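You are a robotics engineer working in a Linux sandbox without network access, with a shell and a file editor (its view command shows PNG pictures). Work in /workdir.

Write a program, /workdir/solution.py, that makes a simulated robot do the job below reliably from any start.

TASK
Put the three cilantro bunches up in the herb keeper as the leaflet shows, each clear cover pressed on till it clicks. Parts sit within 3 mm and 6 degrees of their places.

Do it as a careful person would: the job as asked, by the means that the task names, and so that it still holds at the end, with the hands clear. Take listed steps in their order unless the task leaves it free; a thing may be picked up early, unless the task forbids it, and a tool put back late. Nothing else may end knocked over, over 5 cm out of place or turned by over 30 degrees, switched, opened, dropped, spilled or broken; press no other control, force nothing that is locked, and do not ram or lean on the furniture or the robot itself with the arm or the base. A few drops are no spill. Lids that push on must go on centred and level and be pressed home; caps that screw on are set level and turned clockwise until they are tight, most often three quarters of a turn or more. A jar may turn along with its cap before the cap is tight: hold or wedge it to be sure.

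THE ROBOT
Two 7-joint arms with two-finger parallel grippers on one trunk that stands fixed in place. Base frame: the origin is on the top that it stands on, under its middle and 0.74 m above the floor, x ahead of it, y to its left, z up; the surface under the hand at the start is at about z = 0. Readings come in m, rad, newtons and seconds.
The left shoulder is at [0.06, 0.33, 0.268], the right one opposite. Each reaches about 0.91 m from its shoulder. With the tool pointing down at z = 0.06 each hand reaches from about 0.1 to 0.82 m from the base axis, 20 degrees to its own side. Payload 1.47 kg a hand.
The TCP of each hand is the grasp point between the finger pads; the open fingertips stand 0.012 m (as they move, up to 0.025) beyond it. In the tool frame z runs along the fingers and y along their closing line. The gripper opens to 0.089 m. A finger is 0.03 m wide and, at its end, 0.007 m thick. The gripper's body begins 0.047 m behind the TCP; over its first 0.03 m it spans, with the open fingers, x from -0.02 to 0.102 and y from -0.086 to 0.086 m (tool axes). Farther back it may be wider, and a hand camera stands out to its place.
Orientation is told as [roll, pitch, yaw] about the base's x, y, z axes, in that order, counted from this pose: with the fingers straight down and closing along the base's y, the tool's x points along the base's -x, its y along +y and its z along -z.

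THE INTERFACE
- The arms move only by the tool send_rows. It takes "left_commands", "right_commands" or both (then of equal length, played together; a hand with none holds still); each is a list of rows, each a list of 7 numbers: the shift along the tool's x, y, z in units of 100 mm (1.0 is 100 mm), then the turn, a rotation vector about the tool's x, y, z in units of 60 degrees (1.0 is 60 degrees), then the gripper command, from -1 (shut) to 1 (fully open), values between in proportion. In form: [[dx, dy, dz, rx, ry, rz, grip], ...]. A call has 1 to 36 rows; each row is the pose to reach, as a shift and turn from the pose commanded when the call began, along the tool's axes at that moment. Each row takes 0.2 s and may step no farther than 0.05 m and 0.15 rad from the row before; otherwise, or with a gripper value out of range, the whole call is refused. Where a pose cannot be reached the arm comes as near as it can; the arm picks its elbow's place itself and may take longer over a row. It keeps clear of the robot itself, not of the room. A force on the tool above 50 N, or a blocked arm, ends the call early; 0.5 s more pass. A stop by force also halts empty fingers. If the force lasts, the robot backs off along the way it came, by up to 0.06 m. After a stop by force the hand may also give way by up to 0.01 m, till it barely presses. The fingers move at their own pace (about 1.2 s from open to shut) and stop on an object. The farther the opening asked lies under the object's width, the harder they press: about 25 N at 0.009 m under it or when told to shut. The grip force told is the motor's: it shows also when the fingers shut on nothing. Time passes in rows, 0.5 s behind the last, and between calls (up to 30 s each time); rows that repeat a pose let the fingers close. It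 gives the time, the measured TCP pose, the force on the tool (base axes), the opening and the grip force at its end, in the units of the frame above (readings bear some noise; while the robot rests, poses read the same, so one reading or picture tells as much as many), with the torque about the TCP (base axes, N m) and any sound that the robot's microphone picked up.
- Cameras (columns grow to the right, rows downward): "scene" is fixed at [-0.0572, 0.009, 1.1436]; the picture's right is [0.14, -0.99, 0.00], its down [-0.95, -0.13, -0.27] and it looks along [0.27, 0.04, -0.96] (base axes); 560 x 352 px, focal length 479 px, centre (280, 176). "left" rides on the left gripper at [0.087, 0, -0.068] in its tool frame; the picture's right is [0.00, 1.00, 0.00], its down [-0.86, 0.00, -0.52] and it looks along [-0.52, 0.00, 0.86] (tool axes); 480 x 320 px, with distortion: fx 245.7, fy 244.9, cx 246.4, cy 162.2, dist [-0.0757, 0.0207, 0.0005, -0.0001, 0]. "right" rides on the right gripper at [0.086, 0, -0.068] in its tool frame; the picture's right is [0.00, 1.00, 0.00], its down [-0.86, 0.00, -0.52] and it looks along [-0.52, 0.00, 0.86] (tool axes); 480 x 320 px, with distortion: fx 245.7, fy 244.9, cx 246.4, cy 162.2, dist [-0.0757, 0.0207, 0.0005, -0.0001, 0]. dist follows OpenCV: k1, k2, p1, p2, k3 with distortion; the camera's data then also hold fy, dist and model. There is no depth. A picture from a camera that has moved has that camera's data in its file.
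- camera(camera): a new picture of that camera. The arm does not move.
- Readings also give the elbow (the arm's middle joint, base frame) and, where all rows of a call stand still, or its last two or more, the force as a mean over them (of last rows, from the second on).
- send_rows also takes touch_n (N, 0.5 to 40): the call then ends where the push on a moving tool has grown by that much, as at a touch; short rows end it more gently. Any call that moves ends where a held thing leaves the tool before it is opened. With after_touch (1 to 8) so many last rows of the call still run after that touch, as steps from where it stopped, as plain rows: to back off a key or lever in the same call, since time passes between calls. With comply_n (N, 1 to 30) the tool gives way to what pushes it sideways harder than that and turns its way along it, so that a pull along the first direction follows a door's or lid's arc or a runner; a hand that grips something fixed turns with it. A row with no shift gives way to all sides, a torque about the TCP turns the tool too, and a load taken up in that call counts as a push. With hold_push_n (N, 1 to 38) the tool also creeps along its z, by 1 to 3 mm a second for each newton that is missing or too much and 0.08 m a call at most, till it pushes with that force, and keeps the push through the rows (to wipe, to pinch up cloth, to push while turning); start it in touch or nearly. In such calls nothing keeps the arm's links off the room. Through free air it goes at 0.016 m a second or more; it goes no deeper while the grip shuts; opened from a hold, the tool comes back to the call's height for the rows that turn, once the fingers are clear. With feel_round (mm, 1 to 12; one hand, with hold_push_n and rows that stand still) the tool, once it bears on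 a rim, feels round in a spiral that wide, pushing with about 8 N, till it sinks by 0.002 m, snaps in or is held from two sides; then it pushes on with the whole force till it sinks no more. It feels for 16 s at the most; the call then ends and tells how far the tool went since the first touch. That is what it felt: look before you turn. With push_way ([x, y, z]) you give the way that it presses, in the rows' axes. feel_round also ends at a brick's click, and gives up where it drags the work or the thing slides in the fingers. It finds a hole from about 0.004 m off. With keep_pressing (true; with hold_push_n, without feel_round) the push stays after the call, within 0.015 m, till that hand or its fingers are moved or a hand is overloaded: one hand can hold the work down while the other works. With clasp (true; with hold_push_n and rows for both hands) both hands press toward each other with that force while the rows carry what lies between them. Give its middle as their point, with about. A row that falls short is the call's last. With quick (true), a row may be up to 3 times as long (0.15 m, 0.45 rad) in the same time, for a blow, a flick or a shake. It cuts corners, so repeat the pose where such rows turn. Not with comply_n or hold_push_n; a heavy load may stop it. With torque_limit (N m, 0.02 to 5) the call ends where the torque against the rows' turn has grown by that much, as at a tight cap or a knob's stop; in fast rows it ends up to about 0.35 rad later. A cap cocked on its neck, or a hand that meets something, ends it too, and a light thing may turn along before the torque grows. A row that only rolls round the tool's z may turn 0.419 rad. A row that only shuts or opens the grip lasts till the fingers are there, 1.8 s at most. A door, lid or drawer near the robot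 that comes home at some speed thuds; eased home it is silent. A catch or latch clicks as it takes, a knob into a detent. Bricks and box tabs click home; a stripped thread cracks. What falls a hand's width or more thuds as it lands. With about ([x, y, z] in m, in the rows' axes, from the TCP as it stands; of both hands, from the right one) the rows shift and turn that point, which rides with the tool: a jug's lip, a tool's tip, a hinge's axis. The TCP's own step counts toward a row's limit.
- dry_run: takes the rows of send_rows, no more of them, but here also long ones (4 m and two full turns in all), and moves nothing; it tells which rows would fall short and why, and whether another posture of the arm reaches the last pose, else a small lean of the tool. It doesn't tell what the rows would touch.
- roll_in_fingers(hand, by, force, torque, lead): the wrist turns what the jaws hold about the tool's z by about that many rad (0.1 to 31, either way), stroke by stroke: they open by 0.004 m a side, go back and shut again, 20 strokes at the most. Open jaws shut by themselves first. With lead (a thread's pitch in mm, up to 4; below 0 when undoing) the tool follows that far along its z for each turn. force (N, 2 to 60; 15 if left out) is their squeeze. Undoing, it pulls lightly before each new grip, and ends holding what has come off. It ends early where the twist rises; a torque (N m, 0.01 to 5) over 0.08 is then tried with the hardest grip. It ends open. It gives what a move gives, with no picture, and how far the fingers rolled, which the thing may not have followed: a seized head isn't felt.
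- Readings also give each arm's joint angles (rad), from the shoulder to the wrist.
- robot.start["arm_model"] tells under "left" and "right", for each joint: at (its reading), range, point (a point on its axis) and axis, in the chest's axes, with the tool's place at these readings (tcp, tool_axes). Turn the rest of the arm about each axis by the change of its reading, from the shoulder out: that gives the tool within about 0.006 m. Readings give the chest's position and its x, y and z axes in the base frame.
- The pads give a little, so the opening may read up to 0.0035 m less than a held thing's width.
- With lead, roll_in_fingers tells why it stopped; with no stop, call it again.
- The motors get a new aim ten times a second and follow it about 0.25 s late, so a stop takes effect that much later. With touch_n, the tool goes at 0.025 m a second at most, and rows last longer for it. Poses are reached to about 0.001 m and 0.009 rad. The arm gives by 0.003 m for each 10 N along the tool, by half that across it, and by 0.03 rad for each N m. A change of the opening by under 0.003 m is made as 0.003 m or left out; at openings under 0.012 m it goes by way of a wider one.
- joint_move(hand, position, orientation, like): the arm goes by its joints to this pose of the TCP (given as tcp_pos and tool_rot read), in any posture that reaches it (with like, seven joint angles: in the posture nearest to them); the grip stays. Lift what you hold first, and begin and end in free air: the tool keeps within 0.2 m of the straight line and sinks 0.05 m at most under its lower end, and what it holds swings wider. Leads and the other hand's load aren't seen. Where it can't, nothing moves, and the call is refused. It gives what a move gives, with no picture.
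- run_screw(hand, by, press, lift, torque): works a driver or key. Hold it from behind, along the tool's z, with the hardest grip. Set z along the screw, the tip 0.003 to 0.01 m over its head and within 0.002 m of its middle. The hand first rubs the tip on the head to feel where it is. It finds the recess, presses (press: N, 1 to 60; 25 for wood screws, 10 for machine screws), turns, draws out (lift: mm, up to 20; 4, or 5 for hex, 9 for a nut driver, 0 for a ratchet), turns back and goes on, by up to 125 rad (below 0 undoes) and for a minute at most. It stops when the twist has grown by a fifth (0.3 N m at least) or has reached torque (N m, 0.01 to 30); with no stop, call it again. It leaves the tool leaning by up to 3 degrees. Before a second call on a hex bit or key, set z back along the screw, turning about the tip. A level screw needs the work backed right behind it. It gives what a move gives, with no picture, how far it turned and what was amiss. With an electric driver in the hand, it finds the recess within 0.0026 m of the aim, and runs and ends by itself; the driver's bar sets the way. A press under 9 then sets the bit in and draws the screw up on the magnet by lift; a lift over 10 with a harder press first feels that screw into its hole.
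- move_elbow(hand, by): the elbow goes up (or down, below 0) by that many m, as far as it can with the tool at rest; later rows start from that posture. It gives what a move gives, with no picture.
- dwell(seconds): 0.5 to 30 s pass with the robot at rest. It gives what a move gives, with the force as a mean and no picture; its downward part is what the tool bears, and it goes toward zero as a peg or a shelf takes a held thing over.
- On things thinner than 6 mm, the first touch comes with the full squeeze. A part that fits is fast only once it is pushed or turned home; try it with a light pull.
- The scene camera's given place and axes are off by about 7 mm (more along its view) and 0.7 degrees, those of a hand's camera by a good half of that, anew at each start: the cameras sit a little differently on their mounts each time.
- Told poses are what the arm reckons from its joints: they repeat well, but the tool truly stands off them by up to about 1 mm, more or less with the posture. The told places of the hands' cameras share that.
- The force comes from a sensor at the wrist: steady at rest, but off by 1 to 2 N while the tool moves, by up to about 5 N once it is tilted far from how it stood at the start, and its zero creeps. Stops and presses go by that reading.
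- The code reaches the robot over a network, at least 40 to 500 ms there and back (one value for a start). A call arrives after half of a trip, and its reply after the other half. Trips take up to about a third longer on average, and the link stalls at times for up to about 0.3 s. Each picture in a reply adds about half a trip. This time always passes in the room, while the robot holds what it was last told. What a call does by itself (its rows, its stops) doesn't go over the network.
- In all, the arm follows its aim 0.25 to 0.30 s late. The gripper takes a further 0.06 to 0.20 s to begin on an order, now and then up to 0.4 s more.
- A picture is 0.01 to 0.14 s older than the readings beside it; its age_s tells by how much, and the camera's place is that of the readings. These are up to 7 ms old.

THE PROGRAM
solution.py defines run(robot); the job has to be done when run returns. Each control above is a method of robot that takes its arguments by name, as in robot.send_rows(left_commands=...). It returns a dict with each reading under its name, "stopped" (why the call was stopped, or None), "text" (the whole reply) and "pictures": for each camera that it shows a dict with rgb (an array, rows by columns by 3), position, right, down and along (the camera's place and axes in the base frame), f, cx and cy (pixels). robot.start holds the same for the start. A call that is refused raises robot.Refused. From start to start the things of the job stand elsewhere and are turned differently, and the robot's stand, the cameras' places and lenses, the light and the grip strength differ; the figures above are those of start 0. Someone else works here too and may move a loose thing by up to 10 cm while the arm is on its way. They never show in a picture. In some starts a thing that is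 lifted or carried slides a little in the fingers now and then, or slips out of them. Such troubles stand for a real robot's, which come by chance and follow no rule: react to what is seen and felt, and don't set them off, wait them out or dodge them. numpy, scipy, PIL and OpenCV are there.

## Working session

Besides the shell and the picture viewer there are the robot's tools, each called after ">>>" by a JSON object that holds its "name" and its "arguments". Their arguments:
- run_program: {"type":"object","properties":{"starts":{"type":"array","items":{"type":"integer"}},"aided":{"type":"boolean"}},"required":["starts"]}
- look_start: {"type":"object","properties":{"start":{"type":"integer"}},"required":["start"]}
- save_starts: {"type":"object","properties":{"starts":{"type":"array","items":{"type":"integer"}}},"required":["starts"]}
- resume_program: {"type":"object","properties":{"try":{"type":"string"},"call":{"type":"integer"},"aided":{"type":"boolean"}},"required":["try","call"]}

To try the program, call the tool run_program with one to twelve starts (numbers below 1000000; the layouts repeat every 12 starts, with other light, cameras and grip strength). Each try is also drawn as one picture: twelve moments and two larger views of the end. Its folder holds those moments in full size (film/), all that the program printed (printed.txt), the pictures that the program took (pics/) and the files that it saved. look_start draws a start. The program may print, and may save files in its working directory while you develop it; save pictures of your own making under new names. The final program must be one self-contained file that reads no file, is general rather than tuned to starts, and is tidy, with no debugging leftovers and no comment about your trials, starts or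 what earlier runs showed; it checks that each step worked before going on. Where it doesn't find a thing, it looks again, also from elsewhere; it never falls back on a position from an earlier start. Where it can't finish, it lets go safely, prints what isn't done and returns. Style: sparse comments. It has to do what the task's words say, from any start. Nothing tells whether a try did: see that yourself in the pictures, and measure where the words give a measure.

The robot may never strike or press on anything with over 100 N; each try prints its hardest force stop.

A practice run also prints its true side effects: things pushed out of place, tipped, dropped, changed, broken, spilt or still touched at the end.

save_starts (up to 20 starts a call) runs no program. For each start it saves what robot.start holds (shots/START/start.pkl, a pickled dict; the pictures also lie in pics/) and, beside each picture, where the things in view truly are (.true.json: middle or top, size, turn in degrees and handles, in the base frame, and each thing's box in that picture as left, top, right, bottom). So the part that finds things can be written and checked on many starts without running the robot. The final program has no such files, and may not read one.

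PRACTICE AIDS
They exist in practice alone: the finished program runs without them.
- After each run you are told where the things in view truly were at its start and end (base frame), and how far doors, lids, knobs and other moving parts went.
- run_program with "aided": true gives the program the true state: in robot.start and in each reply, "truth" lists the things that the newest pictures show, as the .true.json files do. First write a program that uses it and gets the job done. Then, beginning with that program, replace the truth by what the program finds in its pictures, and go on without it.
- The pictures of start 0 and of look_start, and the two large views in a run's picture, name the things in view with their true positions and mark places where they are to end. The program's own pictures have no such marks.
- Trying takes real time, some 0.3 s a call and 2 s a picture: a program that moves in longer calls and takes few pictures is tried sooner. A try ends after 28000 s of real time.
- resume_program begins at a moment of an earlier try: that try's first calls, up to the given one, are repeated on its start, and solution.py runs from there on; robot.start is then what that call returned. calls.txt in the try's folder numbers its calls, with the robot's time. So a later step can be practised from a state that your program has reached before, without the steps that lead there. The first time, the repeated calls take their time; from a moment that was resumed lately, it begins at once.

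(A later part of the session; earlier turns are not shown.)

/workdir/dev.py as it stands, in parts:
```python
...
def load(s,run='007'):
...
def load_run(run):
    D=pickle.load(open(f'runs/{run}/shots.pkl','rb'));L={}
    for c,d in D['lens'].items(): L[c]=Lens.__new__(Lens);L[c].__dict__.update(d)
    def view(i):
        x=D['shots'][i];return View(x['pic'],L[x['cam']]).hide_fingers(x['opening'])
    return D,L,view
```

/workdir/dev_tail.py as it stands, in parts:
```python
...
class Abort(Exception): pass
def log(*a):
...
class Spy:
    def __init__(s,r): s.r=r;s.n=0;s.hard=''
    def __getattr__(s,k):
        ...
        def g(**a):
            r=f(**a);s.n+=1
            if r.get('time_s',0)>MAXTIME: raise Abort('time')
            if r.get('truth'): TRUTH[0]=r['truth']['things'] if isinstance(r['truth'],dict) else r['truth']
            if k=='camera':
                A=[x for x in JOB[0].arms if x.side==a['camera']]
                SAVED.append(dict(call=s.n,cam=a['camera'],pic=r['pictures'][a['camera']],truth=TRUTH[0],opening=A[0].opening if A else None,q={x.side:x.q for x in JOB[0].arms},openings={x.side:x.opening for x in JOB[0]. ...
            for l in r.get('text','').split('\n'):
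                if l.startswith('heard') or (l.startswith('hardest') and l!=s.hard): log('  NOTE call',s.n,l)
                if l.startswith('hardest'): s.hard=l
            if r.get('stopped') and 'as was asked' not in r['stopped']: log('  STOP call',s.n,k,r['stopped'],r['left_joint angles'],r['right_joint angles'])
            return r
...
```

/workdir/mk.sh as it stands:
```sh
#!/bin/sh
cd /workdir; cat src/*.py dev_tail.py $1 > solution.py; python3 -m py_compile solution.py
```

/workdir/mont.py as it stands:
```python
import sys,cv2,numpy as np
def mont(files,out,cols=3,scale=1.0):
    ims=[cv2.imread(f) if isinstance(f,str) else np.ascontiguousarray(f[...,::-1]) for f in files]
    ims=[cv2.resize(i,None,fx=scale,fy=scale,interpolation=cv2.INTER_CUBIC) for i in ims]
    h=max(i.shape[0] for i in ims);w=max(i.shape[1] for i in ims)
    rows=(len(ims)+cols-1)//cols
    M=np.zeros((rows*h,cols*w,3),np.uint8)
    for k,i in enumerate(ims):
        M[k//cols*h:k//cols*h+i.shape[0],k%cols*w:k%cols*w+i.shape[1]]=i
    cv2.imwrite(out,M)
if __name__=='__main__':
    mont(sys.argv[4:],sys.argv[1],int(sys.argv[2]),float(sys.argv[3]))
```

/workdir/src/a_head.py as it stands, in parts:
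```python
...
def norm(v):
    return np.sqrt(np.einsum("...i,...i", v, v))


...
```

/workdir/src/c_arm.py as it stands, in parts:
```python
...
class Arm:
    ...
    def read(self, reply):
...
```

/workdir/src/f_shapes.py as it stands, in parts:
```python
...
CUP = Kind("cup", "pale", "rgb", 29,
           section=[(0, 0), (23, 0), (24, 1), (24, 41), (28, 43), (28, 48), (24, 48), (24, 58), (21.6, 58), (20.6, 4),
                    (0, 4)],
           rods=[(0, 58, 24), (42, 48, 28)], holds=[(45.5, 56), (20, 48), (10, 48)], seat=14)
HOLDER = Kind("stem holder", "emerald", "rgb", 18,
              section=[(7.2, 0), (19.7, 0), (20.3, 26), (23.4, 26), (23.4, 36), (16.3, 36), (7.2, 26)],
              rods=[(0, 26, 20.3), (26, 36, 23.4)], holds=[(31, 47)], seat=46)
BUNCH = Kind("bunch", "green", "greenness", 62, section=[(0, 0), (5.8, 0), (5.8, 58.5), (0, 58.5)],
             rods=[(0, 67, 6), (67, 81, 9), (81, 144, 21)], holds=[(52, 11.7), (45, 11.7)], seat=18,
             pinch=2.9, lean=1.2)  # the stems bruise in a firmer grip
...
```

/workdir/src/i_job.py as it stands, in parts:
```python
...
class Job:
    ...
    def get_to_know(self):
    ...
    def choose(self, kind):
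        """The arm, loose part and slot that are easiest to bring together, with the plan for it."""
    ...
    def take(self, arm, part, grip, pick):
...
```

>>> {"name": "run_program", "arguments": {"starts": [0,3,4,6,8,9,10,11], "aided": true}}

```text
start 0: the program ran to its end; ended at 931 s after 385 calls; force stops 0; side effects: none; picture: runs/019_start0/film.png
truly, at the start (base frame, m): keeper cup middle [0.159, 0.174, 0.035], turned -28.0 degrees; stem holder middle [0.34, 0.258, 0.028], turned 169.0 degrees; cilantro bunch middle [0.242, -0.189, 0.03], turned -90.0 degrees; keeper cup middle [0.21, 0.326, 0.039], turned -90.0 degrees; stem holder middle [0.317, 0.349, 0.028], turned 136.0 degrees; cilantro bunch middle [0.242, -0.264, 0.03], turned -90.0 degrees; keeper cup middle [0.192, 0.437, 0.039], turned 96.0 degrees; stem holder middle [0.312, 0.477, 0.023], turned 22.0 degrees; cilantro bunch middle [0.242, -0.339, 0.03], turned -90.0 degrees; clear cover middle [0.399, -0.08, 0.028], turned -125.0 degrees; clear cover middle [0.388, -0.171, 0.038], turned -177.0 degrees; clear cover middle [0.371, -0.371, 0.038], turned -159.0 degrees; cup board middle [0.265, 0.326, 0.005], turned -90.0 degrees; herb keeper base middle [0.3, 0.026, 0.016], turned -90.0 degrees; herb keeper leaflet middle [0.557, 0.289, 0.133], turned -96.0 degrees; glass lid middle [0.33, 0.83, 0.2], turned -86.0 degrees
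truly, at the end (base frame, m): keeper cup middle [0.301, 0.026, 0.043], turned -54.0 degrees; stem holder middle [0.3, -0.058, 0.064], turned 169.0 degrees; cilantro bunch middle [0.299, 0.112, 0.09], turned 11.0 degrees; keeper cup middle [0.3, 0.111, 0.043], turned -60.0 degrees; stem holder middle [0.301, 0.026, 0.064], turned 135.0 degrees; cilantro bunch middle [0.301, 0.027, 0.09], turned 50.0 degrees; keeper cup middle [0.3, -0.058, 0.043], turned 107.0 degrees; stem holder middle [0.3, 0.11, 0.064], turned 158.0 degrees; cilantro bunch middle [0.299, -0.058, 0.09], turned 49.0 degrees; clear cover middle [0.3, -0.058, 0.118], turned -3.0 degrees; clear cover middle [0.301, 0.026, 0.118], turned -91.0 degrees; clear cover middle [0.3, 0.111, 0.118], turned 160.0 degrees; cup board middle [0.265, 0.326, 0.005], turned -90.0 degrees; herb board middle [0.295, -0.264, 0.011], turned -90.0 degrees; herb keeper leaflet middle [0.557, 0.289, 0.133], turned -96.0 degrees
truly, parts that move: top right island unit drawer slides from 0 (shut) to 475 (open) mm: 0 at the start, 0 to 0 on the way, 0 at the end
Done: all three covers clicked.

start 3: the program ran to its end; ended at 1014 s after 409 calls; force stops 0; side effects: none; picture: runs/019_start3/film.png
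truly, at the start (base frame, m): keeper cup middle [0.211, 0.153, 0.039], turned 24.0 degrees; stem holder middle [0.338, 0.185, 0.028], turned -122.0 degrees; cilantro bunch middle [0.292, -0.289, 0.03], turned -90.0 degrees; keeper cup middle [0.248, 0.253, 0.039], turned -76.0 degrees; stem holder middle [0.414, 0.255, 0.028], turned -92.0 degrees; cilantro bunch middle [0.292, -0.364, 0.03], turned -90.0 degrees; keeper cup middle [0.27, 0.33, 0.039], turned -94.0 degrees; stem holder middle [0.428, 0.321, 0.028], turned -3.0 degrees; cilantro bunch middle [0.292, -0.439, 0.03], turned -90.0 degrees; clear cover middle [0.25, -0.175, 0.028], turned 46.0 degrees; clear cover middle [0.446, -0.231, 0.037], turned 145.0 degrees; clear cover middle [0.421, -0.461, 0.038], turned -54.0 degrees; herb keeper base middle [0.35, -0.074, 0.016], turned -90.0 degrees; herb keeper leaflet middle [0.619, 0.103, 0.133], turned -84.0 degrees; cup board middle [0.319, 0.237, 0.005], turned -94.0 degrees; herb board middle [0.345, -0.364, 0.011], turned -90.0 degrees
truly, at the end (base frame, m): keeper cup middle [0.351, -0.159, 0.043], turned 28.0 degrees; stem holder middle [0.351, -0.158, 0.064], turned -138.0 degrees; cilantro bunch middle [0.349, -0.073, 0.09], turned 71.0 degrees; keeper cup middle [0.351, 0.011, 0.043], turned -78.0 degrees; stem holder middle [0.35, -0.073, 0.064], turned -77.0 degrees; cilantro bunch middle [0.351, 0.01, 0.09], turned 32.0 degrees; keeper cup middle [0.35, -0.073, 0.043], turned -56.0 degrees; stem holder middle [0.352, 0.011, 0.064], turned 2.0 degrees; cilantro bunch middle [0.35, -0.158, 0.09], turned 42.0 degrees; clear cover middle [0.351, -0.159, 0.118], turned -104.0 degrees; clear cover middle [0.35, -0.073, 0.118], turned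 -49.0 degrees; clear cover middle [0.351, 0.011, 0.118], turned -45.0 degrees; herb board middle [0.345, -0.364, 0.011], turned -90.0 degrees; cup board middle [0.319, 0.237, 0.005], turned -94.0 degrees
Done: all three covers clicked.

start 4: the program ran to its end; ended at 954 s after 461 calls; force stops 0; side effects: none; picture: runs/019_start4/film.png
truly, at the start (base frame, m): keeper cup middle [0.193, 0.099, 0.035], turned -99.0 degrees; stem holder middle [0.413, 0.129, 0.028], turned 25.0 degrees; cilantro bunch middle [0.285, -0.311, 0.03], turned -85.0 degrees; keeper cup middle [0.26, 0.226, 0.039], turned -90.0 degrees; stem holder middle [0.339, 0.329, 0.028], turned -13.0 degrees; cilantro bunch middle [0.291, -0.386, 0.03], turned -85.0 degrees; keeper cup middle [0.227, 0.312, 0.039], turned 134.0 degrees; stem holder middle [0.436, 0.336, 0.023], turned 54.0 degrees; cilantro bunch middle [0.298, -0.461, 0.03], turned -85.0 degrees; clear cover middle [0.413, -0.286, 0.038], turned 57.0 degrees; clear cover middle [0.469, -0.366, 0.038], turned -166.0 degrees; clear cover middle [0.484, -0.48, 0.038], turned -43.0 degrees; herb keeper base middle [0.35, -0.074, 0.016], turned -90.0 degrees; cup board middle [0.315, 0.226, 0.005], turned -90.0 degrees; herb keeper leaflet middle [0.584, 0.059, 0.133], turned -91.0 degrees; herb board middle [0.344, -0.381, 0.011], turned -85.0 degrees
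truly, at the end (base frame, m): keeper cup middle [0.35, -0.073, 0.043], turned -100.0 degrees; stem holder middle [0.352, -0.159, 0.064], turned 23.0 degrees; cilantro bunch middle [0.352, -0.16, 0.09], turned 50.0 degrees; keeper cup middle [0.351, -0.159, 0.043], turned -120.0 degrees; stem holder middle [0.351, -0.073, 0.064], turned -13.0 degrees; cilantro bunch middle [0.35, 0.012, 0.09], turned 24.0 degrees; keeper cup middle [0.35, 0.011, 0.043], turned 125.0 degrees; stem holder middle [0.351, 0.011, 0.064], turned 53.0 degrees; cilantro bunch middle [0.349, -0.073, 0.09], turned 47.0 degrees; clear cover middle [0.35, -0.073, 0.118], turned 46.0 degrees; clear cover middle [0.35, 0.011, 0.118], turned 18.0 degrees; clear cover middle [0.351, -0.159, 0.118], turned -51.0 degrees; herb board middle [0.344, -0.382, 0.011], turned -85.0 degrees; cup board middle [0.315, 0.226, 0.005], turned -90.0 degrees
Done: all three covers clicked.

start 6: the program ran to its end; ended at 810 s after 373 calls; force stops 0; side effects: none; picture: runs/019_start6/film.png
truly, at the start (base frame, m): keeper cup middle [0.307, 0.216, 0.039], turned 57.0 degrees; stem holder middle [0.338, 0.139, 0.028], turned -3.0 degrees; cilantro bunch middle [0.296, -0.321, 0.03], turned -92.0 degrees; keeper cup middle [0.156, 0.215, 0.026], turned 99.0 degrees; stem holder middle [0.416, 0.105, 0.028], turned 79.0 degrees; cilantro bunch middle [0.293, -0.396, 0.03], turned -92.0 degrees; keeper cup middle [0.233, 0.421, 0.026], turned -148.0 degrees; stem holder middle [0.395, 0.308, 0.028], turned 35.0 degrees; cilantro bunch middle [0.29, -0.47, 0.03], turned -92.0 degrees; clear cover middle [0.458, -0.285, 0.038], turned -169.0 degrees; clear cover middle [0.48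, -0.41, 0.038], turned 173.0 degrees; clear cover middle [0.416, -0.479, 0.038], turned 39.0 degrees; herb keeper base middle [0.35, -0.074, 0.016], turned -90.0 degrees; cup board middle [0.315, 0.226, 0.005], turned -90.0 degrees; herb keeper leaflet middle [0.584, 0.059, 0.133], turned -95.0 degrees; glass lid middle [0.38, 0.73, 0.2], turned -86.0 degrees
truly, at the end (base frame, m): keeper cup middle [0.351, -0.159, 0.043], turned 37.0 degrees; stem holder middle [0.351, -0.074, 0.064], turned -9.0 degrees; cilantro bunch middle [0.35, 0.013, 0.09], turned 47.0 degrees; keeper cup middle [0.351, -0.074, 0.043], turned -123.0 degrees; stem holder middle [0.351, -0.159, 0.064], turned 80.0 degrees; cilantro bunch middle [0.35, -0.158, 0.09], turned 19.0 degrees; keeper cup middle [0.35, 0.012, 0.043], turned 103.0 degrees; stem holder middle [0.35, 0.012, 0.064], turned 17.0 degrees; cilantro bunch middle [0.351, -0.075, 0.09], turned 50.0 degrees; clear cover middle [0.351, -0.159, 0.118], turned -68.0 degrees; clear cover middle [0.35, 0.012, 0.118], turned 146.0 degrees; clear cover middle [0.351, -0.074, 0.118], turned 169.0 degrees; herb board middle [0.346, -0.398, 0.011], turned -92.0 degrees; cup board middle [0.315, 0.226, 0.005], turned -90.0 degrees
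truly, parts that move: top right island unit drawer slides from 0 (shut) to 475 (open) mm: 0 at the start, 0 to 0 on the way, 0 at the end; second right island unit drawer slides from 0 (shut) to 475 (open) mm: 0 at the start, 0 to 0 on the way, 0 at the end
Done: all three covers clicked.

start 8: the program ran to its end; ended at 841 s after 403 calls; force stops 0; side effects: none; picture: runs/019_start8/film.png
truly, at the start (base frame, m): keeper cup middle [0.24, 0.031, 0.026], turned 177.0 degrees; stem holder middle [0.36, 0.105, 0.028], turned 98.0 degrees; cilantro bunch middle [0.292, -0.289, 0.03], turned -90.0 degrees; keeper cup middle [0.222, 0.238, 0.039], turned 63.0 degrees; stem holder middle [0.385, 0.212, 0.028], turned -14.0 degrees; cilantro bunch middle [0.292, -0.364, 0.03], turned -90.0 degrees; keeper cup middle [0.266, 0.422, 0.026], turned -41.0 degrees; stem holder middle [0.427, 0.357, 0.024], turned 91.0 degrees; cilantro bunch middle [0.292, -0.439, 0.03], turned -90.0 degrees; clear cover middle [0.496, -0.14, 0.028], turned 52.0 degrees; clear cover middle [0.432, -0.352, 0.038], turned 166.0 degrees; clear cover middle [0.45, -0.454, 0.066], turned -90.0 degrees; herb keeper base middle [0.35, -0.074, 0.016], turned -90.0 degrees; herb keeper leaflet middle [0.601, 0.198, 0.133], turned -78.0 degrees; cup board middle [0.309, 0.222, 0.005], turned -93.0 degrees
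truly, at the end (base frame, m): keeper cup middle [0.35, -0.074, 0.043], turned 101.0 degrees; stem holder middle [0.351, -0.158, 0.064], turned 133.0 degrees; cilantro bunch middle [0.349, 0.012, 0.09], turned 66.0 degrees; keeper cup middle [0.35, -0.158, 0.043], turned 43.0 degrees; stem holder middle [0.351, -0.074, 0.064], turned -29.0 degrees; cilantro bunch middle [0.351, -0.075, 0.09], turned 30.0 degrees; keeper cup middle [0.349, 0.012, 0.043], turned 129.0 degrees; stem holder middle [0.349, 0.012, 0.064], turned 34.0 degrees; cilantro bunch middle [0.352, -0.159, 0.09], turned 42.0 degrees; clear cover middle [0.35, -0.158, 0.118], turned 87.0 degrees; clear cover middle [0.35, -0.074, 0.118], turned 145.0 degrees; clear cover middle [0.349, 0.012, 0.118], turned -71.0 degrees; herb board middle [0.345, -0.364, 0.011], turned -90.0 degrees; cup board middle [0.309, 0.222, 0.005], turned -93.0 degrees
truly, parts that move: top right island unit drawer slides from 0 (shut) to 475 (open) mm: 0 at the start, 0 to 0 on the way, 0 at the end
Done: all three covers clicked.

start 9: the program ran to its end; ended at 1248 s after 602 calls; force stops 0; side effects: none; picture: runs/019_start9/film.png
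truly, at the start (base frame, m): keeper cup middle [0.254, 0.137, 0.039], turned -88.0 degrees; stem holder middle [0.398, 0.114, 0.028], turned 32.0 degrees; cilantro bunch middle [0.3, -0.306, 0.03], turned -92.0 degrees; keeper cup middle [0.23, 0.209, 0.039], turned -176.0 degrees; stem holder middle [0.344, 0.23, 0.028], turned 152.0 degrees; cilantro bunch middle [0.297, -0.381, 0.03], turned -92.0 degrees; keeper cup middle [0.205, 0.311, 0.039], turned 169.0 degrees; stem holder middle [0.37, 0.346, 0.028], turned -78.0 degrees; cilantro bunch middle [0.294, -0.455, 0.03], turned -92.0 degrees; clear cover middle [0.428, -0.269, 0.038], turned -7.0 degrees; clear cover middle [0.42, -0.36, 0.038], turned -109.0 degrees; clear cover middle [0.484, -0.47, 0.038], turned -32.0 degrees; cup board middle [0.306, 0.229, 0.005], turned -88.0 degrees; herb keeper leaflet middle [0.605, 0.159, 0.133], turned -82.0 degrees; herb keeper base middle [0.35, -0.074, 0.016], turned -90.0 degrees; herb board middle [0.35, -0.383, 0.011], turned -92.0 degrees
truly, at the end (base frame, m): keeper cup middle [0.351, -0.159, 0.043], turned -68.0 degrees; stem holder middle [0.351, -0.16, 0.064], turned 34.0 degrees; cilantro bunch middle [0.35, 0.013, 0.09], turned 43.0 degrees; keeper cup middle [0.35, -0.073, 0.043], turned -169.0 degrees; stem holder middle [0.351, -0.073, 0.064], turned 157.0 degrees; cilantro bunch middle [0.35, -0.072, 0.09], turned 37.0 degrees; keeper cup middle [0.35, 0.012, 0.043], turned 153.0 degrees; stem holder middle [0.351, 0.012, 0.064], turned -77.0 degrees; cilantro bunch middle [0.348, -0.159, 0.09], turned 85.0 degrees; clear cover middle [0.35, 0.012, 0.118], turned 50.0 degrees; clear cover middle [0.35, -0.073, 0.118], turned 14.0 degrees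; herb keeper base middle [0.35, -0.074, 0.016], turned -90.0 degrees; herb board middle [0.35, -0.383, 0.011], turned -92.0 degrees; herb keeper leaflet middle [0.605, 0.159, 0.133], turned -82.0 degrees; cup board middle [0.306, 0.229, 0.005], turned -88.0 degrees
EXC <run_path>.Abort: troubles

start 10: the program ran to its end; ended at 895 s after 384 calls; force stops 0; side effects: none; picture: runs/019_start10/film.png
truly, at the start (base frame, m): keeper cup middle [0.155, 0.063, 0.026], turned 74.0 degrees; stem holder middle [0.414, 0.121, 0.028], turned 124.0 degrees; cilantro bunch middle [0.292, -0.289, 0.03], turned -90.0 degrees; keeper cup middle [0.285, 0.227, 0.039], turned 155.0 degrees; stem holder middle [0.291, 0.121, 0.028], turned -115.0 degrees; cilantro bunch middle [0.292, -0.364, 0.03], turned -90.0 degrees; stem holder middle [0.404, 0.324, 0.028], turned 18.0 degrees; cilantro bunch middle [0.292, -0.439, 0.03], turned -90.0 degrees; clear cover middle [0.465, -0.233, 0.038], turned -177.0 degrees; clear cover middle [0.478, -0.391, 0.038], turned -139.0 degrees; clear cover middle [0.47, -0.478, 0.038], turned 48.0 degrees; herb keeper leaflet middle [0.611, 0.083, 0.133], turned -100.0 degrees; cup board middle [0.311, 0.216, 0.005], turned -89.0 degrees; herb keeper base middle [0.35, -0.074, 0.016], turned -90.0 degrees; glass lid middle [0.38, 0.73, 0.2], turned -86.0 degrees
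truly, at the end (base frame, m): keeper cup middle [0.35, 0.012, 0.043], turned 104.0 degrees; stem holder middle [0.349, -0.074, 0.064], turned 123.0 degrees; cilantro bunch middle [0.348, -0.073, 0.09], turned 35.0 degrees; keeper cup middle [0.351, -0.159, 0.043], turned 146.0 degrees; stem holder middle [0.351, 0.013, 0.064], turned -116.0 degrees; cilantro bunch middle [0.352, -0.16, 0.09], turned 5.0 degrees; keeper cup middle [0.35, -0.073, 0.043], turned 177.0 degrees; stem holder middle [0.351, -0.159, 0.064], turned 38.0 degrees; cilantro bunch middle [0.349, 0.013, 0.09], turned 33.0 degrees; clear cover middle [0.35, 0.012, 0.118], turned 171.0 degrees; clear cover middle [0.351, -0.159, 0.118], turned 4.0 degrees; clear cover middle [0.35, -0.073, 0.118], turned -166.0 degrees; herb board middle [0.345, -0.364, 0.011], turned -90.0 degrees; cup board middle [0.311, 0.216, 0.005], turned -89.0 degrees
truly, parts that move: top right island unit drawer slides from 0 (shut) to 475 (open) mm: 0 at the start, 0 to 0 on the way, 0 at the end; second right island unit drawer slides from 0 (shut) to 475 (open) mm: 0 at the start, 0 to 0 on the way, 0 at the end
Done: all three covers clicked.

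start 11: the program ran to its end; ended at 1264 s after 570 calls; force stops 0; side effects: none; picture: runs/019_start11/film.png
truly, at the start (base frame, m): keeper cup middle [0.272, 0.11, 0.039], turned 11.0 degrees; stem holder middle [0.389, 0.108, 0.028], turned -59.0 degrees; cilantro bunch middle [0.292, -0.289, 0.03], turned -90.0 degrees; keeper cup middle [0.217, 0.192, 0.039], turned -110.0 degrees; stem holder middle [0.373, 0.376, 0.024], turned 22.0 degrees; cilantro bunch middle [0.292, -0.364, 0.03], turned -90.0 degrees; stem holder middle [0.345, 0.295, 0.028], turned 89.0 degrees; cilantro bunch middle [0.292, -0.439, 0.03], turned -90.0 degrees; clear cover middle [0.465, -0.262, 0.038], turned 147.0 degrees; clear cover middle [0.438, -0.382, 0.038], turned -174.0 degrees; clear cover middle [0.472, -0.479, 0.038], turned -45.0 degrees; herb keeper leaflet middle [0.608, 0.129, 0.133], turned -83.0 degrees; herb keeper base middle [0.35, -0.074, 0.016], turned -90.0 degrees; cup board middle [0.319, 0.229, 0.005], turned -91.0 degrees; herb board middle [0.345, -0.364, 0.011], turned -90.0 degrees
truly, at the end (base frame, m): keeper cup middle [0.35, -0.159, 0.043], turned 2.0 degrees; stem holder middle [0.35, -0.073, 0.064], turned -56.0 degrees; cilantro bunch middle [0.351, -0.16, 0.09], turned 57.0 degrees; keeper cup middle [0.35, -0.073, 0.043], turned -112.0 degrees; stem holder middle [0.35, 0.01, 0.064], turned -9.0 degrees; cilantro bunch middle [0.351, -0.074, 0.09], turned 64.0 degrees; keeper cup middle [0.35, 0.011, 0.043], turned -27.0 degrees; stem holder middle [0.351, -0.16, 0.064], turned 88.0 degrees; cilantro bunch middle [0.351, 0.009, 0.09], turned 42.0 degrees; clear cover middle [0.35, -0.073, 0.118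], turned 1.0 degrees; clear cover middle [0.35, -0.159, 0.118], turned 73.0 degrees; clear cover middle [0.35, 0.011, 0.118], turned 41.0 degrees; herb board middle [0.345, -0.364, 0.011], turned -90.0 degrees; cup board middle [0.319, 0.229, 0.005], turned -91.0 degrees
truly, parts that move: second right island unit drawer slides from 0 (shut) to 475 (open) mm: 0 at the start, 0 to 0 on the way, 0 at the end
Done: all three covers clicked.
```

```bash
cd /workdir; cp -r src src_v3; for s in 0 3 4 6 8 9 10 11; do echo "== $s"; grep -n "TROUBLE\|STOP\|hardest\|no watcher\|no way\|lay down\|^end\|cover top\|down again\|on leaves" runs/019_start$s/log.txt | cut -c1-190; done
```

```text
== 0
326:TROUBLE the cover could not be gripped [0.4395, -0.165, 0.0378]
391:end cpu 102.5931 t 931.1
== 3
102:no way right 2
165:no way right 1
237:TROUBLE the bunch could not be gripped [0.2828, -0.4395, 0.0282]
309:lay down [0.57, -0.29, 0.021] [1.0, 0.0, 0.0]
353:  STOP call 303 joint_move stopped (right hand): the held thing left the tool; the commanded pose is now the measured one [0.201, -0.827, -0.113, 2.136, -0.089, 1.831, 1.67] [0.569, 0.09
354:TROUBLE the cover slipped out of the fingers [0.4937, -0.4036, 0.1881]
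394:  STOP call 339 send_rows stopped in row 3 (right hand): it sank and bears again, or is held from two sides; the commanded pose is now the measured one [1.895, -0.822, -1.574, 2.117, 0.1
396:down again [2.6, -1.8, 0.9] [-0.3, 0.2, 1.4]
457:end cpu 116.0561 t 1014.0
== 4
130:no way right 3
291:TROUBLE there is no way to the keeper with the bunch None
293:lay down [0.57, -0.27, 0.021] [1.0, 0.0, 0.0]
336:TROUBLE there is no way to the keeper with the bunch None
338:lay down [0.57, -0.27, 0.021] [1.0, 0.0, 0.0]
455:TROUBLE the cover is not where it was [0.355, -0.2403, 0.038]
515:cover top True [0.8, -0.0, 1.1]
520:end cpu 125.8896 t 953.5
== 6
104:no watcher
125:lay down [0.28, 0.247, 0.038] [1.0, 0.0, 0.0]
172:no way right 1
317:TROUBLE the cover is not where it was [0.4783, -0.4606, 0.0394]
426:end cpu 101.8064 t 810.1
== 8
116:down again [-3.0, -1.9, 1.1] [0.2, 0.6, 1.3]
134:lay down [0.2, 0.01, 0.028] [1.0, 0.0, 0.0]
206:no way right 1
352:TROUBLE the cover is not where it was [0.4853, -0.3599, 0.038]
426:end cpu 98.5535 t 840.7
== 9
113:down again [1.3, -0.9, -1.0] [-1.7, 2.7, 10.0]
217:down again [0.6, -0.3, -3.4] [-0.2, 1.5, 8.5]
339:TROUBLE the bunch does not go into its place None
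342:lay down [0.57, -0.19, 0.021] [1.0, 0.0, 0.0]
461:TROUBLE the cover is not where it was [0.4713, -0.4182, 0.0383]
575:TROUBLE no cover is in sight None
685:TROUBLE no cover is in sight None
699:TROUBLE no cover is in sight None
718:    log("TROUBLE", error, error.near)
721:    if NT[0]>MAXTROUBLE: raise Abort('troubles')
725:end cpu 135.1466 t 1248.1
== 10
76:no way right 2
86:  STOP call 61 send_rows stopped in row 3 (left hand): it sank and bears again, or is held from two sides; the commanded pose is now the measured one [1.236, 0.532, -0.222, 1.827, 0.148, 
88:down again [-0.3, 0.1, -1.0] [0.1, 0.5, 0.9]
105:lay down [0.3, 0.247, 0.038] [1.0, 0.0, 0.0]
155:lay down [0.3, 0.247, 0.038] [1.0, 0.0, 0.0]
423:  STOP call 362 send_rows stopped in row 3 (right hand): it sank and bears again, or is held from two sides; the commanded pose is now the measured one [2.1, -0.888, -1.44, 2.379, 0.147,
425:down again [4.6, 0.5, 1.3] [0.4, 0.3, 4.1]
430:cover top True [0.3, 0.5, 1.6]
435:end cpu 125.7326 t 895.3
== 11
130:lay down [0.28, 0.17, 0.038] [1.0, 0.0, 0.0]
171:  STOP call 142 send_rows stopped in row 3 (left hand): it sank and bears again, or is held from two sides; the commanded pose is now the measured one [1.63, 0.07, -0.937, 2.693, 2.293, 
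173:down again [2.4, 4.1, 4.8] [0.1, -0.9, 1.1]
178:TROUBLE the cup is not seen in its place [0.35, 0.0105, 0.043]
354:TROUBLE no cup is in sight None
502:no way left 1
539:TROUBLE no cup is in sight None
815:end cpu 161.8737 t 1263.9
```

```bash
cd /workdir; f() { sed -n "$2,$3p" runs/019_start$1/log.txt | grep -v "^travel\|^refused" | cut -c1-${4:-190}; }; f 9 98 118; echo ...; f 9 204 222; echo ...; f 9 262 345 | grep -v "^watcher\|^base\|^put"
```

```text
lifted 0.0539 22.3 [0.0, 0.0, -0.2]
put 1 0.0811 [0.0, 0.0, -1.0] [0.9848, -0.1736, 0.0]
watcher [-0.8313, -0.3611, 0.4226] 0.29 across 0.5483 sight 0.0162 behind 1.0
  pic 26 call 87
  pic 27 call 88
held fits 0.5954 0.5926 [0.1325, 0.428, 0.0792] 0.4206
hold [-0.7299, 0.1009, -0.3466] 0.7792
   TRUE held cup [0.35, -0.074, 0.105] tilt 0 est-true [-0.4, -0.0, 0.2] 1.0
base from here [0.3, 0.5, 1.8, -0.8] 0.721
down [-0.3, -0.5, 16.8] [0.0, -0.1, -0.1]
push 8 {'feel_round': 4} [0.3522, -0.0742, 0.0634] [-1.7, 2.7, 10.0] the left tool went since the first touch: [0.0009, -0.0003, -0.002]
down again [1.3, -0.9, -1.0] [-1.7, 2.7, 10.0]
  pic 28 call 94
  pic 29 call 95
   TRUE put cup [0.351, -0.074, 0.043] tilt 0 est-true [0.8, 0.3, 0.8] 0.4
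seated cup 0.5766 0.2089 [0.0017, 0.0001, 0.0008] [0.0022, -0.0058, 1.0]
  snap 2
...
lifted 0.0465 27.3 [0.2, 0.2, -0.1]
put 0 0.6701 [-0.2549, 0.0449, -0.9659] [0.9513, -0.1677, -0.2588]
watcher [0.6186, -0.6624, 0.4226] 0.29 across 0.5973 sight 0.0114 behind 1.0
  pic 46 call 180
  pic 47 call 181
held fits 0.546 0.563 [0.0091, -0.0201, 0.0523] 0.7223
hold [-0.0632, 0.361, -0.0494] 1.2865
   TRUE held stem holder [0.35, 0.011, 0.135] tilt 0 est-true [-0.5, 0.1, -0.1] 1.4
base from here [1.0, -0.2, 1.3, 0.2] 0.6762
down [0.2, -0.1, 7.9] [0.1, 0.1, -0.2]
push 8 {'feel_round': 4} [0.3537, 0.0101, 0.096] [-0.2, 1.5, 8.5] the left tool went since the first touch: [0.0001, 0.0003, -0.0002]
down again [0.6, -0.3, -3.4] [-0.2, 1.5, 8.5]
  pic 48 call 187
  pic 49 call 188
   TRUE put stem holder [0.35, 0.011, 0.064] tilt 0 est-true [1.0, -0.3, 0.8] 0.4
seated stem holder 0.6564 0.6314 [0.0008, -0.0005, 0.0008] [-0.0042, -0.0046, 1.0]
  snap 6
...
held fits 0.4645 0.4645 [0.0, 0.0, 0.0] 0.0179
hold [-1.1, 1.0, 1.1] 1.3942
   TRUE held bunch [0.351, -0.074, 0.199] tilt 0 est-true [-2.1, 1.9, 1.1] 1.6
down [-0.0068, 0.4697, -0.4512] [-0.2, 1.2, -0.8]
  pic 58 call 232
  pic 59 call 233
lean [-0.1145, 0.0416, 0.9925] 0.7748 0.061
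  snap 8
take right bunch [0.2834, -0.4554, 0.0259] [0.9995, -0.031, -0.002] grip [-0.0091, 0.0, 0.0127] [-0.9063, 0.0, -0.4226] costs 0.651 1.0958 R [-0.4242, 0.0132, -0.9055] [-0.905, 0.0281, 0.424
  pic 60 call 240
confirm bunch [0.2833, -0.4546, 0.0268] [0.999, -0.0449, -0.0078] 1 met 0.7961 0.8995
   TRUE before bunch [0.294, -0.456, 0.03] tilt 90 est-true [-0.7, 0.3, -3.4] 90.3
at part [0.0576, 0.6023, -0.017] [0.2, 0.8, -0.1]
shut 0.0112 7.5 [0.1, 0.8, -0.1]
lifted 0.0112 6.6 [0.1, 1.0, -0.4]
  pic 61 call 251
  pic 62 call 252
held fits 0.4202 0.4373 [0.2226, -0.1324, 0.0299] 0.121
hold [-0.0628, 0.2058, 0.6567] 2.9408
   TRUE held bunch [0.352, -0.161, 0.199] tilt 0 est-true [-3.3, 2.1, 0.6] 2.9
down [0.0, -0.4, 17.0] [-0.1, 1.1, -0.5]
  pic 63 call 259
  pic 64 call 260
held fits 0.3793 0.3793 [0.0, 0.0, 0.0] 0.0
hold [-0.5439, 0.3765, -0.5981] 0.5688
   TRUE held bunch [0.354, -0.16, 0.199] tilt 3 est-true [-4.1, 1.4, -0.7] 0.5
down [0.9, 0.5, 14.3] [-0.5, 1.2, 0.9]
  pic 65 call 267
  pic 66 call 268
held fits 0.3885 0.3885 [0.0, 0.0, 0.0] 0.0
hold [0.4758, 0.4413, -0.1857] 0.4275
   TRUE held bunch [0.354, -0.16, 0.199] tilt 2 est-true [-3.4, 1.5, 0.0] 0.3
down [0.7, 0.1, 14.2] [-0.4, 1.0, 0.6]
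  pic 67 call 275
  pic 68 call 276
held fits 0.3588 0.3652 [-0.2497, 0.0642, -0.0175] 0.0
hold [0.0, 0.0, 0.0] 0.0
   TRUE held bunch [0.353, -0.161, 0.199] tilt 2 est-true [-3.2, 2.3, -0.2] 0.1
down [0.4, 0.1, 13.7] [-0.4, 1.0, 0.5]
  pic 69 call 283
  pic 70 call 284
held fits 0.343 0.3395 [-0.183, 0.0495, -0.0051] 0.0517
hold [0.0, 0.0, 0.0] 0.0
   TRUE held bunch [0.354, -0.161, 0.2] tilt 2 est-true [-3.6, 2.0, -0.9] 0.1
down [0.5, 0.6, 13.7] [-0.4, 1.2, -0.2]
TROUBLE the bunch does not go into its place None
lay down [0.57, -0.19, 0.021] [1.0, 0.0, 0.0]
  pic 71 call 298
```

```bash
cd /workdir; f() { sed -n "$2,$3p" runs/019_start$1/log.txt | grep -v "^travel\|^refused" | cut -c1-${4:-190}; }; f 9 452 500;  f 9 500 580 | grep "^loose\|^identify\|TROUBLE\|^take\|^put"
```

```text
push 13 {} [0.359, -0.0745, 0.1386] [-0.2, 0.8, 10.7] 
  NOTE call 378 heard: snap
push 20 {} [0.3592, -0.0744, 0.1375] [-1.4, -1.3, 19.0] heard: snap
  snap 12
take right cover [0.4713, -0.4182, 0.0383] [0.2408, -0.9706, 0.0066] grip [0.0685, 0.0, 0.0048] [-1.0, 0.0, -0.0] costs 1.7272 0.6095 R [0.0016, -0.0064, -1.0] [-0.2408, 0.9706, -0.0066]
  pic 91 call 386
confirm cover [0.4713, -0.4181, 0.0383] [0.242, -0.9703, 0.0068] 1 met 0.0017 0.0
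TROUBLE the cover is not where it was [0.4713, -0.4182, 0.0383]
  pic 92 call 390
  pic 93 call 392
  pic 94 call 394
confirm cover [0.4727, -0.419, 0.0382] [0.2704, -0.9627, 0.0085] 3 met 0.0029 0.0
loose  cpu 88
  pic 95 call 396
  pic 96 call 398
  pic 97 call 400
base from here [-0.1, -0.1, 1.1, -0.4] 0.6645
lean [-0.0574, 0.0209, 0.9981] 0.7323 0.0582
slots [4, 4, 3]
loose  cpu 90
  pic 98 call 402
  pic 99 call 404
  pic 100 call 406
loose  cpu 91
  pic 101 call 408
  pic 102 call 410
  pic 103 call 412
loose  cpu 92
  pic 104 call 414
  pic 105 call 416
  pic 106 call 418
loose  cpu 93
loose  cpu 93
loose  cpu 94
identify cover [0.3077, -0.1554, 0.0297] [-0.142, -0.9898, 0.013] 3 0.121 met 0.0888 0.0662 0.032
loose  cpu 95
loose  cpu 96
identify cover [0.3987, -0.1639, 0.0319] [-0.3378, 0.9411, 0.0131] 2 0.1215 met 0.1529 0.124 0.0976
loose  cpu 99
loose  cpu 100
loose  cpu 102
identify cover [0.4085, -0.0802, 0.0081] [-0.0447, -0.0582, 0.9973] 2 0.1097 met 0.239 0.1443 0.1824
identify cover [0.4383, -0.0416, 0.0023] [0.0461, 0.0251, 0.9986] 2 0.116 met 0.188 0.1201 0.1723
identify cover [0.3945, -0.0036, 0.0389] [-0.0366, 0.9987, -0.0342] 2 0.143 met 0.2221 0.1693 0.1021
identify cover [0.4223, 0.0202, 0.0202] [0.1983, -0.0525, 0.9787] 2 0.1195 met 0.2135 0.1256 0.2717
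identify cover [0.4368, -0.0886, -0.0034] [0.0344, -0.0011, 0.9994] 2 0.113 met 0.2317 0.1165 0.2105
identify cover [0.4369, -0.0006, 0.0257] [-0.121, -0.9905, 0.0658] 2 0.1349 met 0.2182 0.0934 -0.0905
identify cover [0.4007, -0.1171, 0.0184] [0.0575, -0.1149, 0.9917] 2 0.1496 met 0.3495 0.196 0.3435
loose  cpu 103
loose  cpu 105
loose  cpu 106
loose  cpu 107
TROUBLE no cover is in sight None
```

```bash
cd /workdir; cat > t3.py <<'E'
exec(open('dev.py').read())
D,L,view=load_run('019_start9')
last=None
for i,x in enumerate(D['shots']):
    c=[t['centre'] for t in x['truth'] or [] if t['name']=='clear cover' and t['centre'][2]<.1 or t['name']=='clear cover' and t['centre'][1]<-.3]
    if i>66 and c!=last: print(i,x['call'],c)
    last=c
mont([D['shots'][i]['pic']['rgb'] for i in (71,73,85,91,92,93)],'v/a.png',3,1.1)
E
python3 t3.py; sed -n 345,452p runs/019_start9/log.txt | grep "^take\|^loose\|^put\|pic" | cut -c1-200
```

```text
69 283 [[0.429, -0.228, 0.028], [0.405, -0.355, 0.037], [1.345, -0.31, 0.028]]
86 348 [[0.405, -0.355, 0.037], [1.345, -0.31, 0.028]]
89 371 [[1.345, -0.31, 0.028]]
  pic 72 call 300
  pic 73 call 302
loose co(434,-309,38|90|0.70) co(471,-418,38|90|0.64) bu(570,-190,21|90|0.00) co(377,-233,27|91|0.53) cpu 56
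  pic 74 call 304
  pic 75 call 306
  pic 76 call 308
loose co(434,-309,38|90|0.70) co(471,-418,38|90|0.64) bu(569,-188,18|90|0.63) co(377,-233,28|90|0.62) cpu 56
take right bunch [0.5693, -0.1881, 0.0176] [1.0, -0.0036, 0.0003] grip [-0.0091, 0.0, 0.0127] [-0.9063, 0.0, -0.4226] costs 0.651 0.4951 R [-0.4223, 0.0015, -0.9064] [-0.9064, 0.0033, 0.4224]
  pic 77 call 312
put 2 2.0191 [-0.8925, 0.1574, -0.4226] [0.4162, -0.0734, -0.9063]
  pic 78 call 321
  pic 79 call 322
  pic 80 call 327
  pic 81 call 328
  pic 82 call 331
  pic 83 call 333
  pic 84 call 335
loose co(471,-418,38|90|0.64) co(419,-304,37|91|0.70) co(377,-233,29|90|0.69) cpu 60
take right cover [0.3766, -0.2332, 0.0292] [0.993, 0.1183, -0.0028] grip [0.0561, 0.0, 0.049] [-0.8192, 0.0, -0.5736] costs 0.845 0.5333 R [-0.5549, -0.2093, -0.8051] [-0.8236, 0.0022, 0.5671]
  pic 85 call 339
put 0 0.881 [0.4096, -0.7094, -0.5736] [-0.2868, 0.4967, -0.8192]
  pic 86 call 348
  pic 87 call 349
take right cover [0.4186, -0.3044, 0.037] [-0.2539, -0.9671, -0.0167] grip [0.0621, 0.0, 0.0387] [-0.9063, 0.0, -0.4226] costs 1.1009 1.4866 R [0.2633, 0.3831, -0.8854] [0.1574, 0.8884, 0.4312]
  pic 88 call 363
put 1 2.053 [-0.8925, 0.1574, -0.4226] [0.4162, -0.0734, -0.9063]
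  pic 89 call 371
  pic 90 call 372
```

View /workdir/v/a.png

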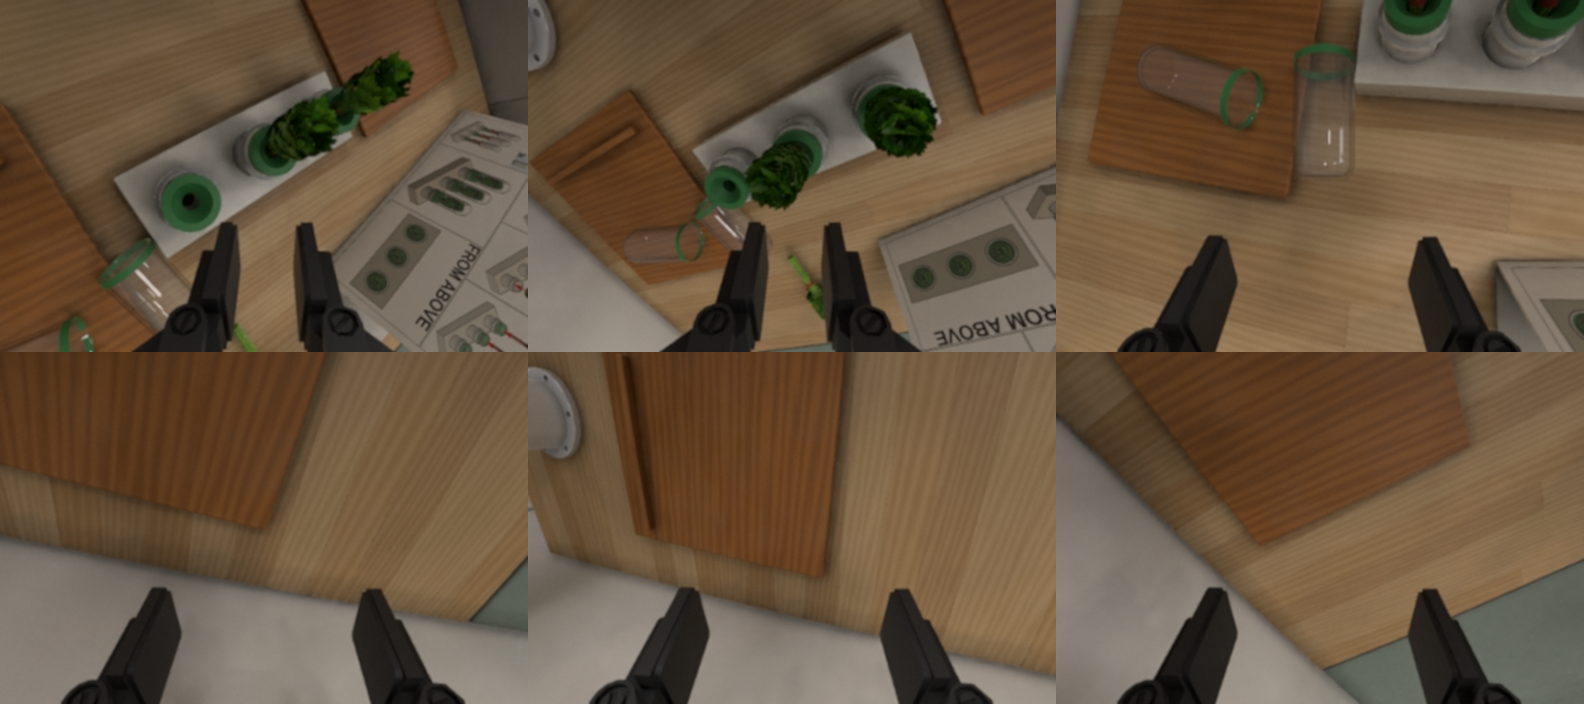

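```bash
cd /workdir; cat > trace.py <<'E'
import pickle,sys,numpy as np,re
for run in sys.argv[2:]:
    D=pickle.load(open(f'runs/{run}/shots.pkl','rb'));print('==',run)
    ev=[];lastpic=-1
    for l in open(f'runs/{run}/log.txt'):
        m=re.match(r'  pic (\d+)',l)
        if m: lastpic=int(m[1])
        if l.startswith('take') and ('bunch' in l or 'cover' in l): ev.append((lastpic+.5,l[:70].strip()))
    last={}
    for i,x in enumerate(D['shots']):
        for t in x['truth'] or []:
            if t['name']==sys.argv[1]:
                c=np.array(t['centre']);k=t.get('id') or t.get('label')
                near=[k for k,v in last.items() if np.linalg.norm(v[0]-c)<.003]
                if near: last[near[0]]=(last[near[0]][0],i)
                elif c[2]<.1: last[len(last)]=(c,i);ev.append((i,f'   new {c} tilt {t["tilt"]}'))
    for k,(c,i) in last.items(): ev.append((i+.1,f'   last {c}'))
    for i,e in sorted(ev): print(i,e)
E
python3 trace.py "clear cover" 019_start9 019_start4 019_start6 | cut -c1-90
```

```text
== 019_start9
0    new [ 0.42  -0.36   0.038] tilt 90
0    new [ 0.428 -0.269  0.038] tilt 90
0    new [ 0.484 -0.47   0.038] tilt 90
49.5 take right bunch [0.29, -0.3048, 0.0302] [0.9984, -0.0495, 0.0268] gri
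50.1    last [ 0.42  -0.36   0.038]
50.1    last [ 0.428 -0.269  0.038]
50.1    last [ 0.484 -0.47   0.038]
51    new [ 0.407 -0.356  0.038] tilt 90
51    new [ 0.429 -0.227  0.029] tilt 92
51    new [ 1.345 -0.31   0.028] tilt 90
54.5 take right bunch [0.2867, -0.3795, 0.0283] [0.9993, -0.0374, -0.0017]
59.5 take right bunch [0.2834, -0.4554, 0.0259] [0.9995, -0.031, -0.002] gr
76.5 take right bunch [0.5693, -0.1881, 0.0176] [1.0, -0.0036, 0.0003] grip
84.5 take right cover [0.3766, -0.2332, 0.0292] [0.993, 0.1183, -0.0028] gr
85.1    last [ 0.429 -0.227  0.029]
87.5 take right cover [0.4186, -0.3044, 0.037] [-0.2539, -0.9671, -0.0167]
88.1    last [ 0.407 -0.356  0.038]
90.5 take right cover [0.4713, -0.4182, 0.0383] [0.2408, -0.9706, 0.0066] g
173.1    last [ 1.345 -0.31   0.028]
== 019_start4
0    new [ 0.413 -0.286  0.038] tilt 90
0    new [ 0.469 -0.366  0.038] tilt 90
0    new [ 0.484 -0.48   0.038] tilt 90
49.5 take right bunch [0.2815, -0.3856, 0.0301] [0.9956, 0.0931, 0.008] gri
50.1    last [ 0.413 -0.286  0.038]
50.1    last [ 0.469 -0.366  0.038]
50.1    last [ 0.484 -0.48   0.038]
51    new [ 0.404 -0.231  0.033] tilt 94
51    new [ 0.423 -0.382  0.038] tilt 90
51    new [ 0.489 -0.483  0.037] tilt 90
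54.5 take right bunch [0.2877, -0.4596, 0.0309] [0.9937, 0.1067, 0.0354] gr
59.5 take right bunch [0.2752, -0.3106, 0.0296] [0.9958, 0.0897, -0.0157] g
68.5 take right bunch [0.5701, -0.2694, 0.0195] [0.9999, 0.0074, -0.0127] g
77.5 take right bunch [0.5714, -0.2705, 0.0177] [0.9998, 0.0054, -0.0179] g
91.5 take right cover [0.4393, -0.431, 0.0376] [-0.3091, 0.951, -0.0127] gr
92.1    last [ 0.423 -0.382  0.038]
97.5 take right cover [0.355, -0.2403, 0.038] [0.9685, 0.2185, -0.1194] gri
101.5 take right cover [0.3552, -0.2409, 0.0379] [0.9717, 0.2111, -0.1057] g
102.1    last [ 0.404 -0.231  0.033]
104.5 take right cover [0.5206, -0.4399, 0.0373] [-0.6091, -0.7928, 0.0217]
105.1    last [ 0.489 -0.483  0.037]
== 019_start6
0    new [ 0.458 -0.285  0.038] tilt 90
0    new [ 0.48  -0.41   0.038] tilt 90
3    new [ 0.416 -0.479  0.038] tilt 90
51.5 take right bunch [0.2852, -0.3192, 0.0295] [0.9991, -0.0382, 0.0194] g
52.1    last [ 0.416 -0.479  0.038]
52.1    last [ 0.458 -0.285  0.038]
52.1    last [ 0.48  -0.41   0.038]
53    new [ 0.41  -0.479  0.038] tilt 90
53    new [ 0.452 -0.284  0.038] tilt 89
53    new [ 0.472 -0.409  0.038] tilt 90
56.5 take right bunch [0.2808, -0.4695, 0.0296] [0.9994, -0.0337, 0.0114] g
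59.1    last [ 0.452 -0.284  0.038]
60    new [ 0.456 -0.29   0.037] tilt 90
61.5 take right bunch [0.2843, -0.3946, 0.0302] [0.999, -0.0441, 0.0078] gr
66.5 take right cover [0.4783, -0.4606, 0.0394] [0.0301, 0.9995, 0.004] gri
76.5 take right cover [0.4718, -0.4611, 0.038] [0.0295, 0.9996, -0.0025] gr
77.1    last [ 0.472 -0.409  0.038]
79.5 take right cover [0.4113, -0.5306, 0.0377] [0.0072, 1.0, -0.0029] grip
80.1    last [ 0.41  -0.479  0.038]
82.5 take right cover [0.4723, -0.2376, 0.0367] [-0.3021, -0.9525, 0.0376]
83.1    last [ 0.456 -0.29   0.037]
```

```bash
cd /workdir; python3 - <<'E'
s=open('dev_tail.py').read()
s=s.replace("            if r.get('truth'): TRUTH[0]=r['truth']['things'] if isinstance(r['truth'],dict) else r['truth']\n",
"""            if r.get('truth'):
                TRUTH[0]=r['truth']['things'] if isinstance(r['truth'],dict) else r['truth']
                for t in TRUTH[0]:
                    c=np.array(t['centre']);old=s.old.get(t['name'],[])
                    if old and min(norm(c-o) for o in old)>.0015 and c[2]<.045 and k!='camera': log('  MOVED call',s.n,k,t['name'],c,t['tilt'])
                for t in TRUTH[0]: s.old.setdefault(t['name'],[]).append(np.array(t['centre'])) if not any(norm(np.array(t['centre'])-o)<.0015 for o in s.old.get(t['name'],[])) else 0
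""").replace("s.hard=''","s.hard='';s.old={}")
open('dev_tail.py','w').write(s)
E
cat > e5.py <<'E'
_send=Arm.send
def send(s,rows,**o):
    r=_send(s,rows,**o)
    if WATCH[0]:
        log('send',len(rows),o,'p',s.p,'F',s.force,'open',s.opening,'t',r['time_s'],[(t['centre'],t['tilt']) for t in TRUTH[0] if t['name'] in('clear cover','herb board')])
    return r
Arm.send=send;WATCH=[False]
def work(self):
    self.get_to_know();sc=self.scene
    sc.slots=[[CUP,HOLDER] for _ in range(3)]
    arm,part,slot,(_,grip,pick,put)=self.choose(BUNCH);WATCH[0]=True
    self.take(arm,part,grip,pick)
    for _ in range(4): arm.send(np.zeros((5,6)))
    self.robot.camera(camera='scene');arm.send(np.zeros((5,6)))
    raise Abort('ok')
Job.work=work
E
./mk.sh e5.py
```

```text
(no output)
```

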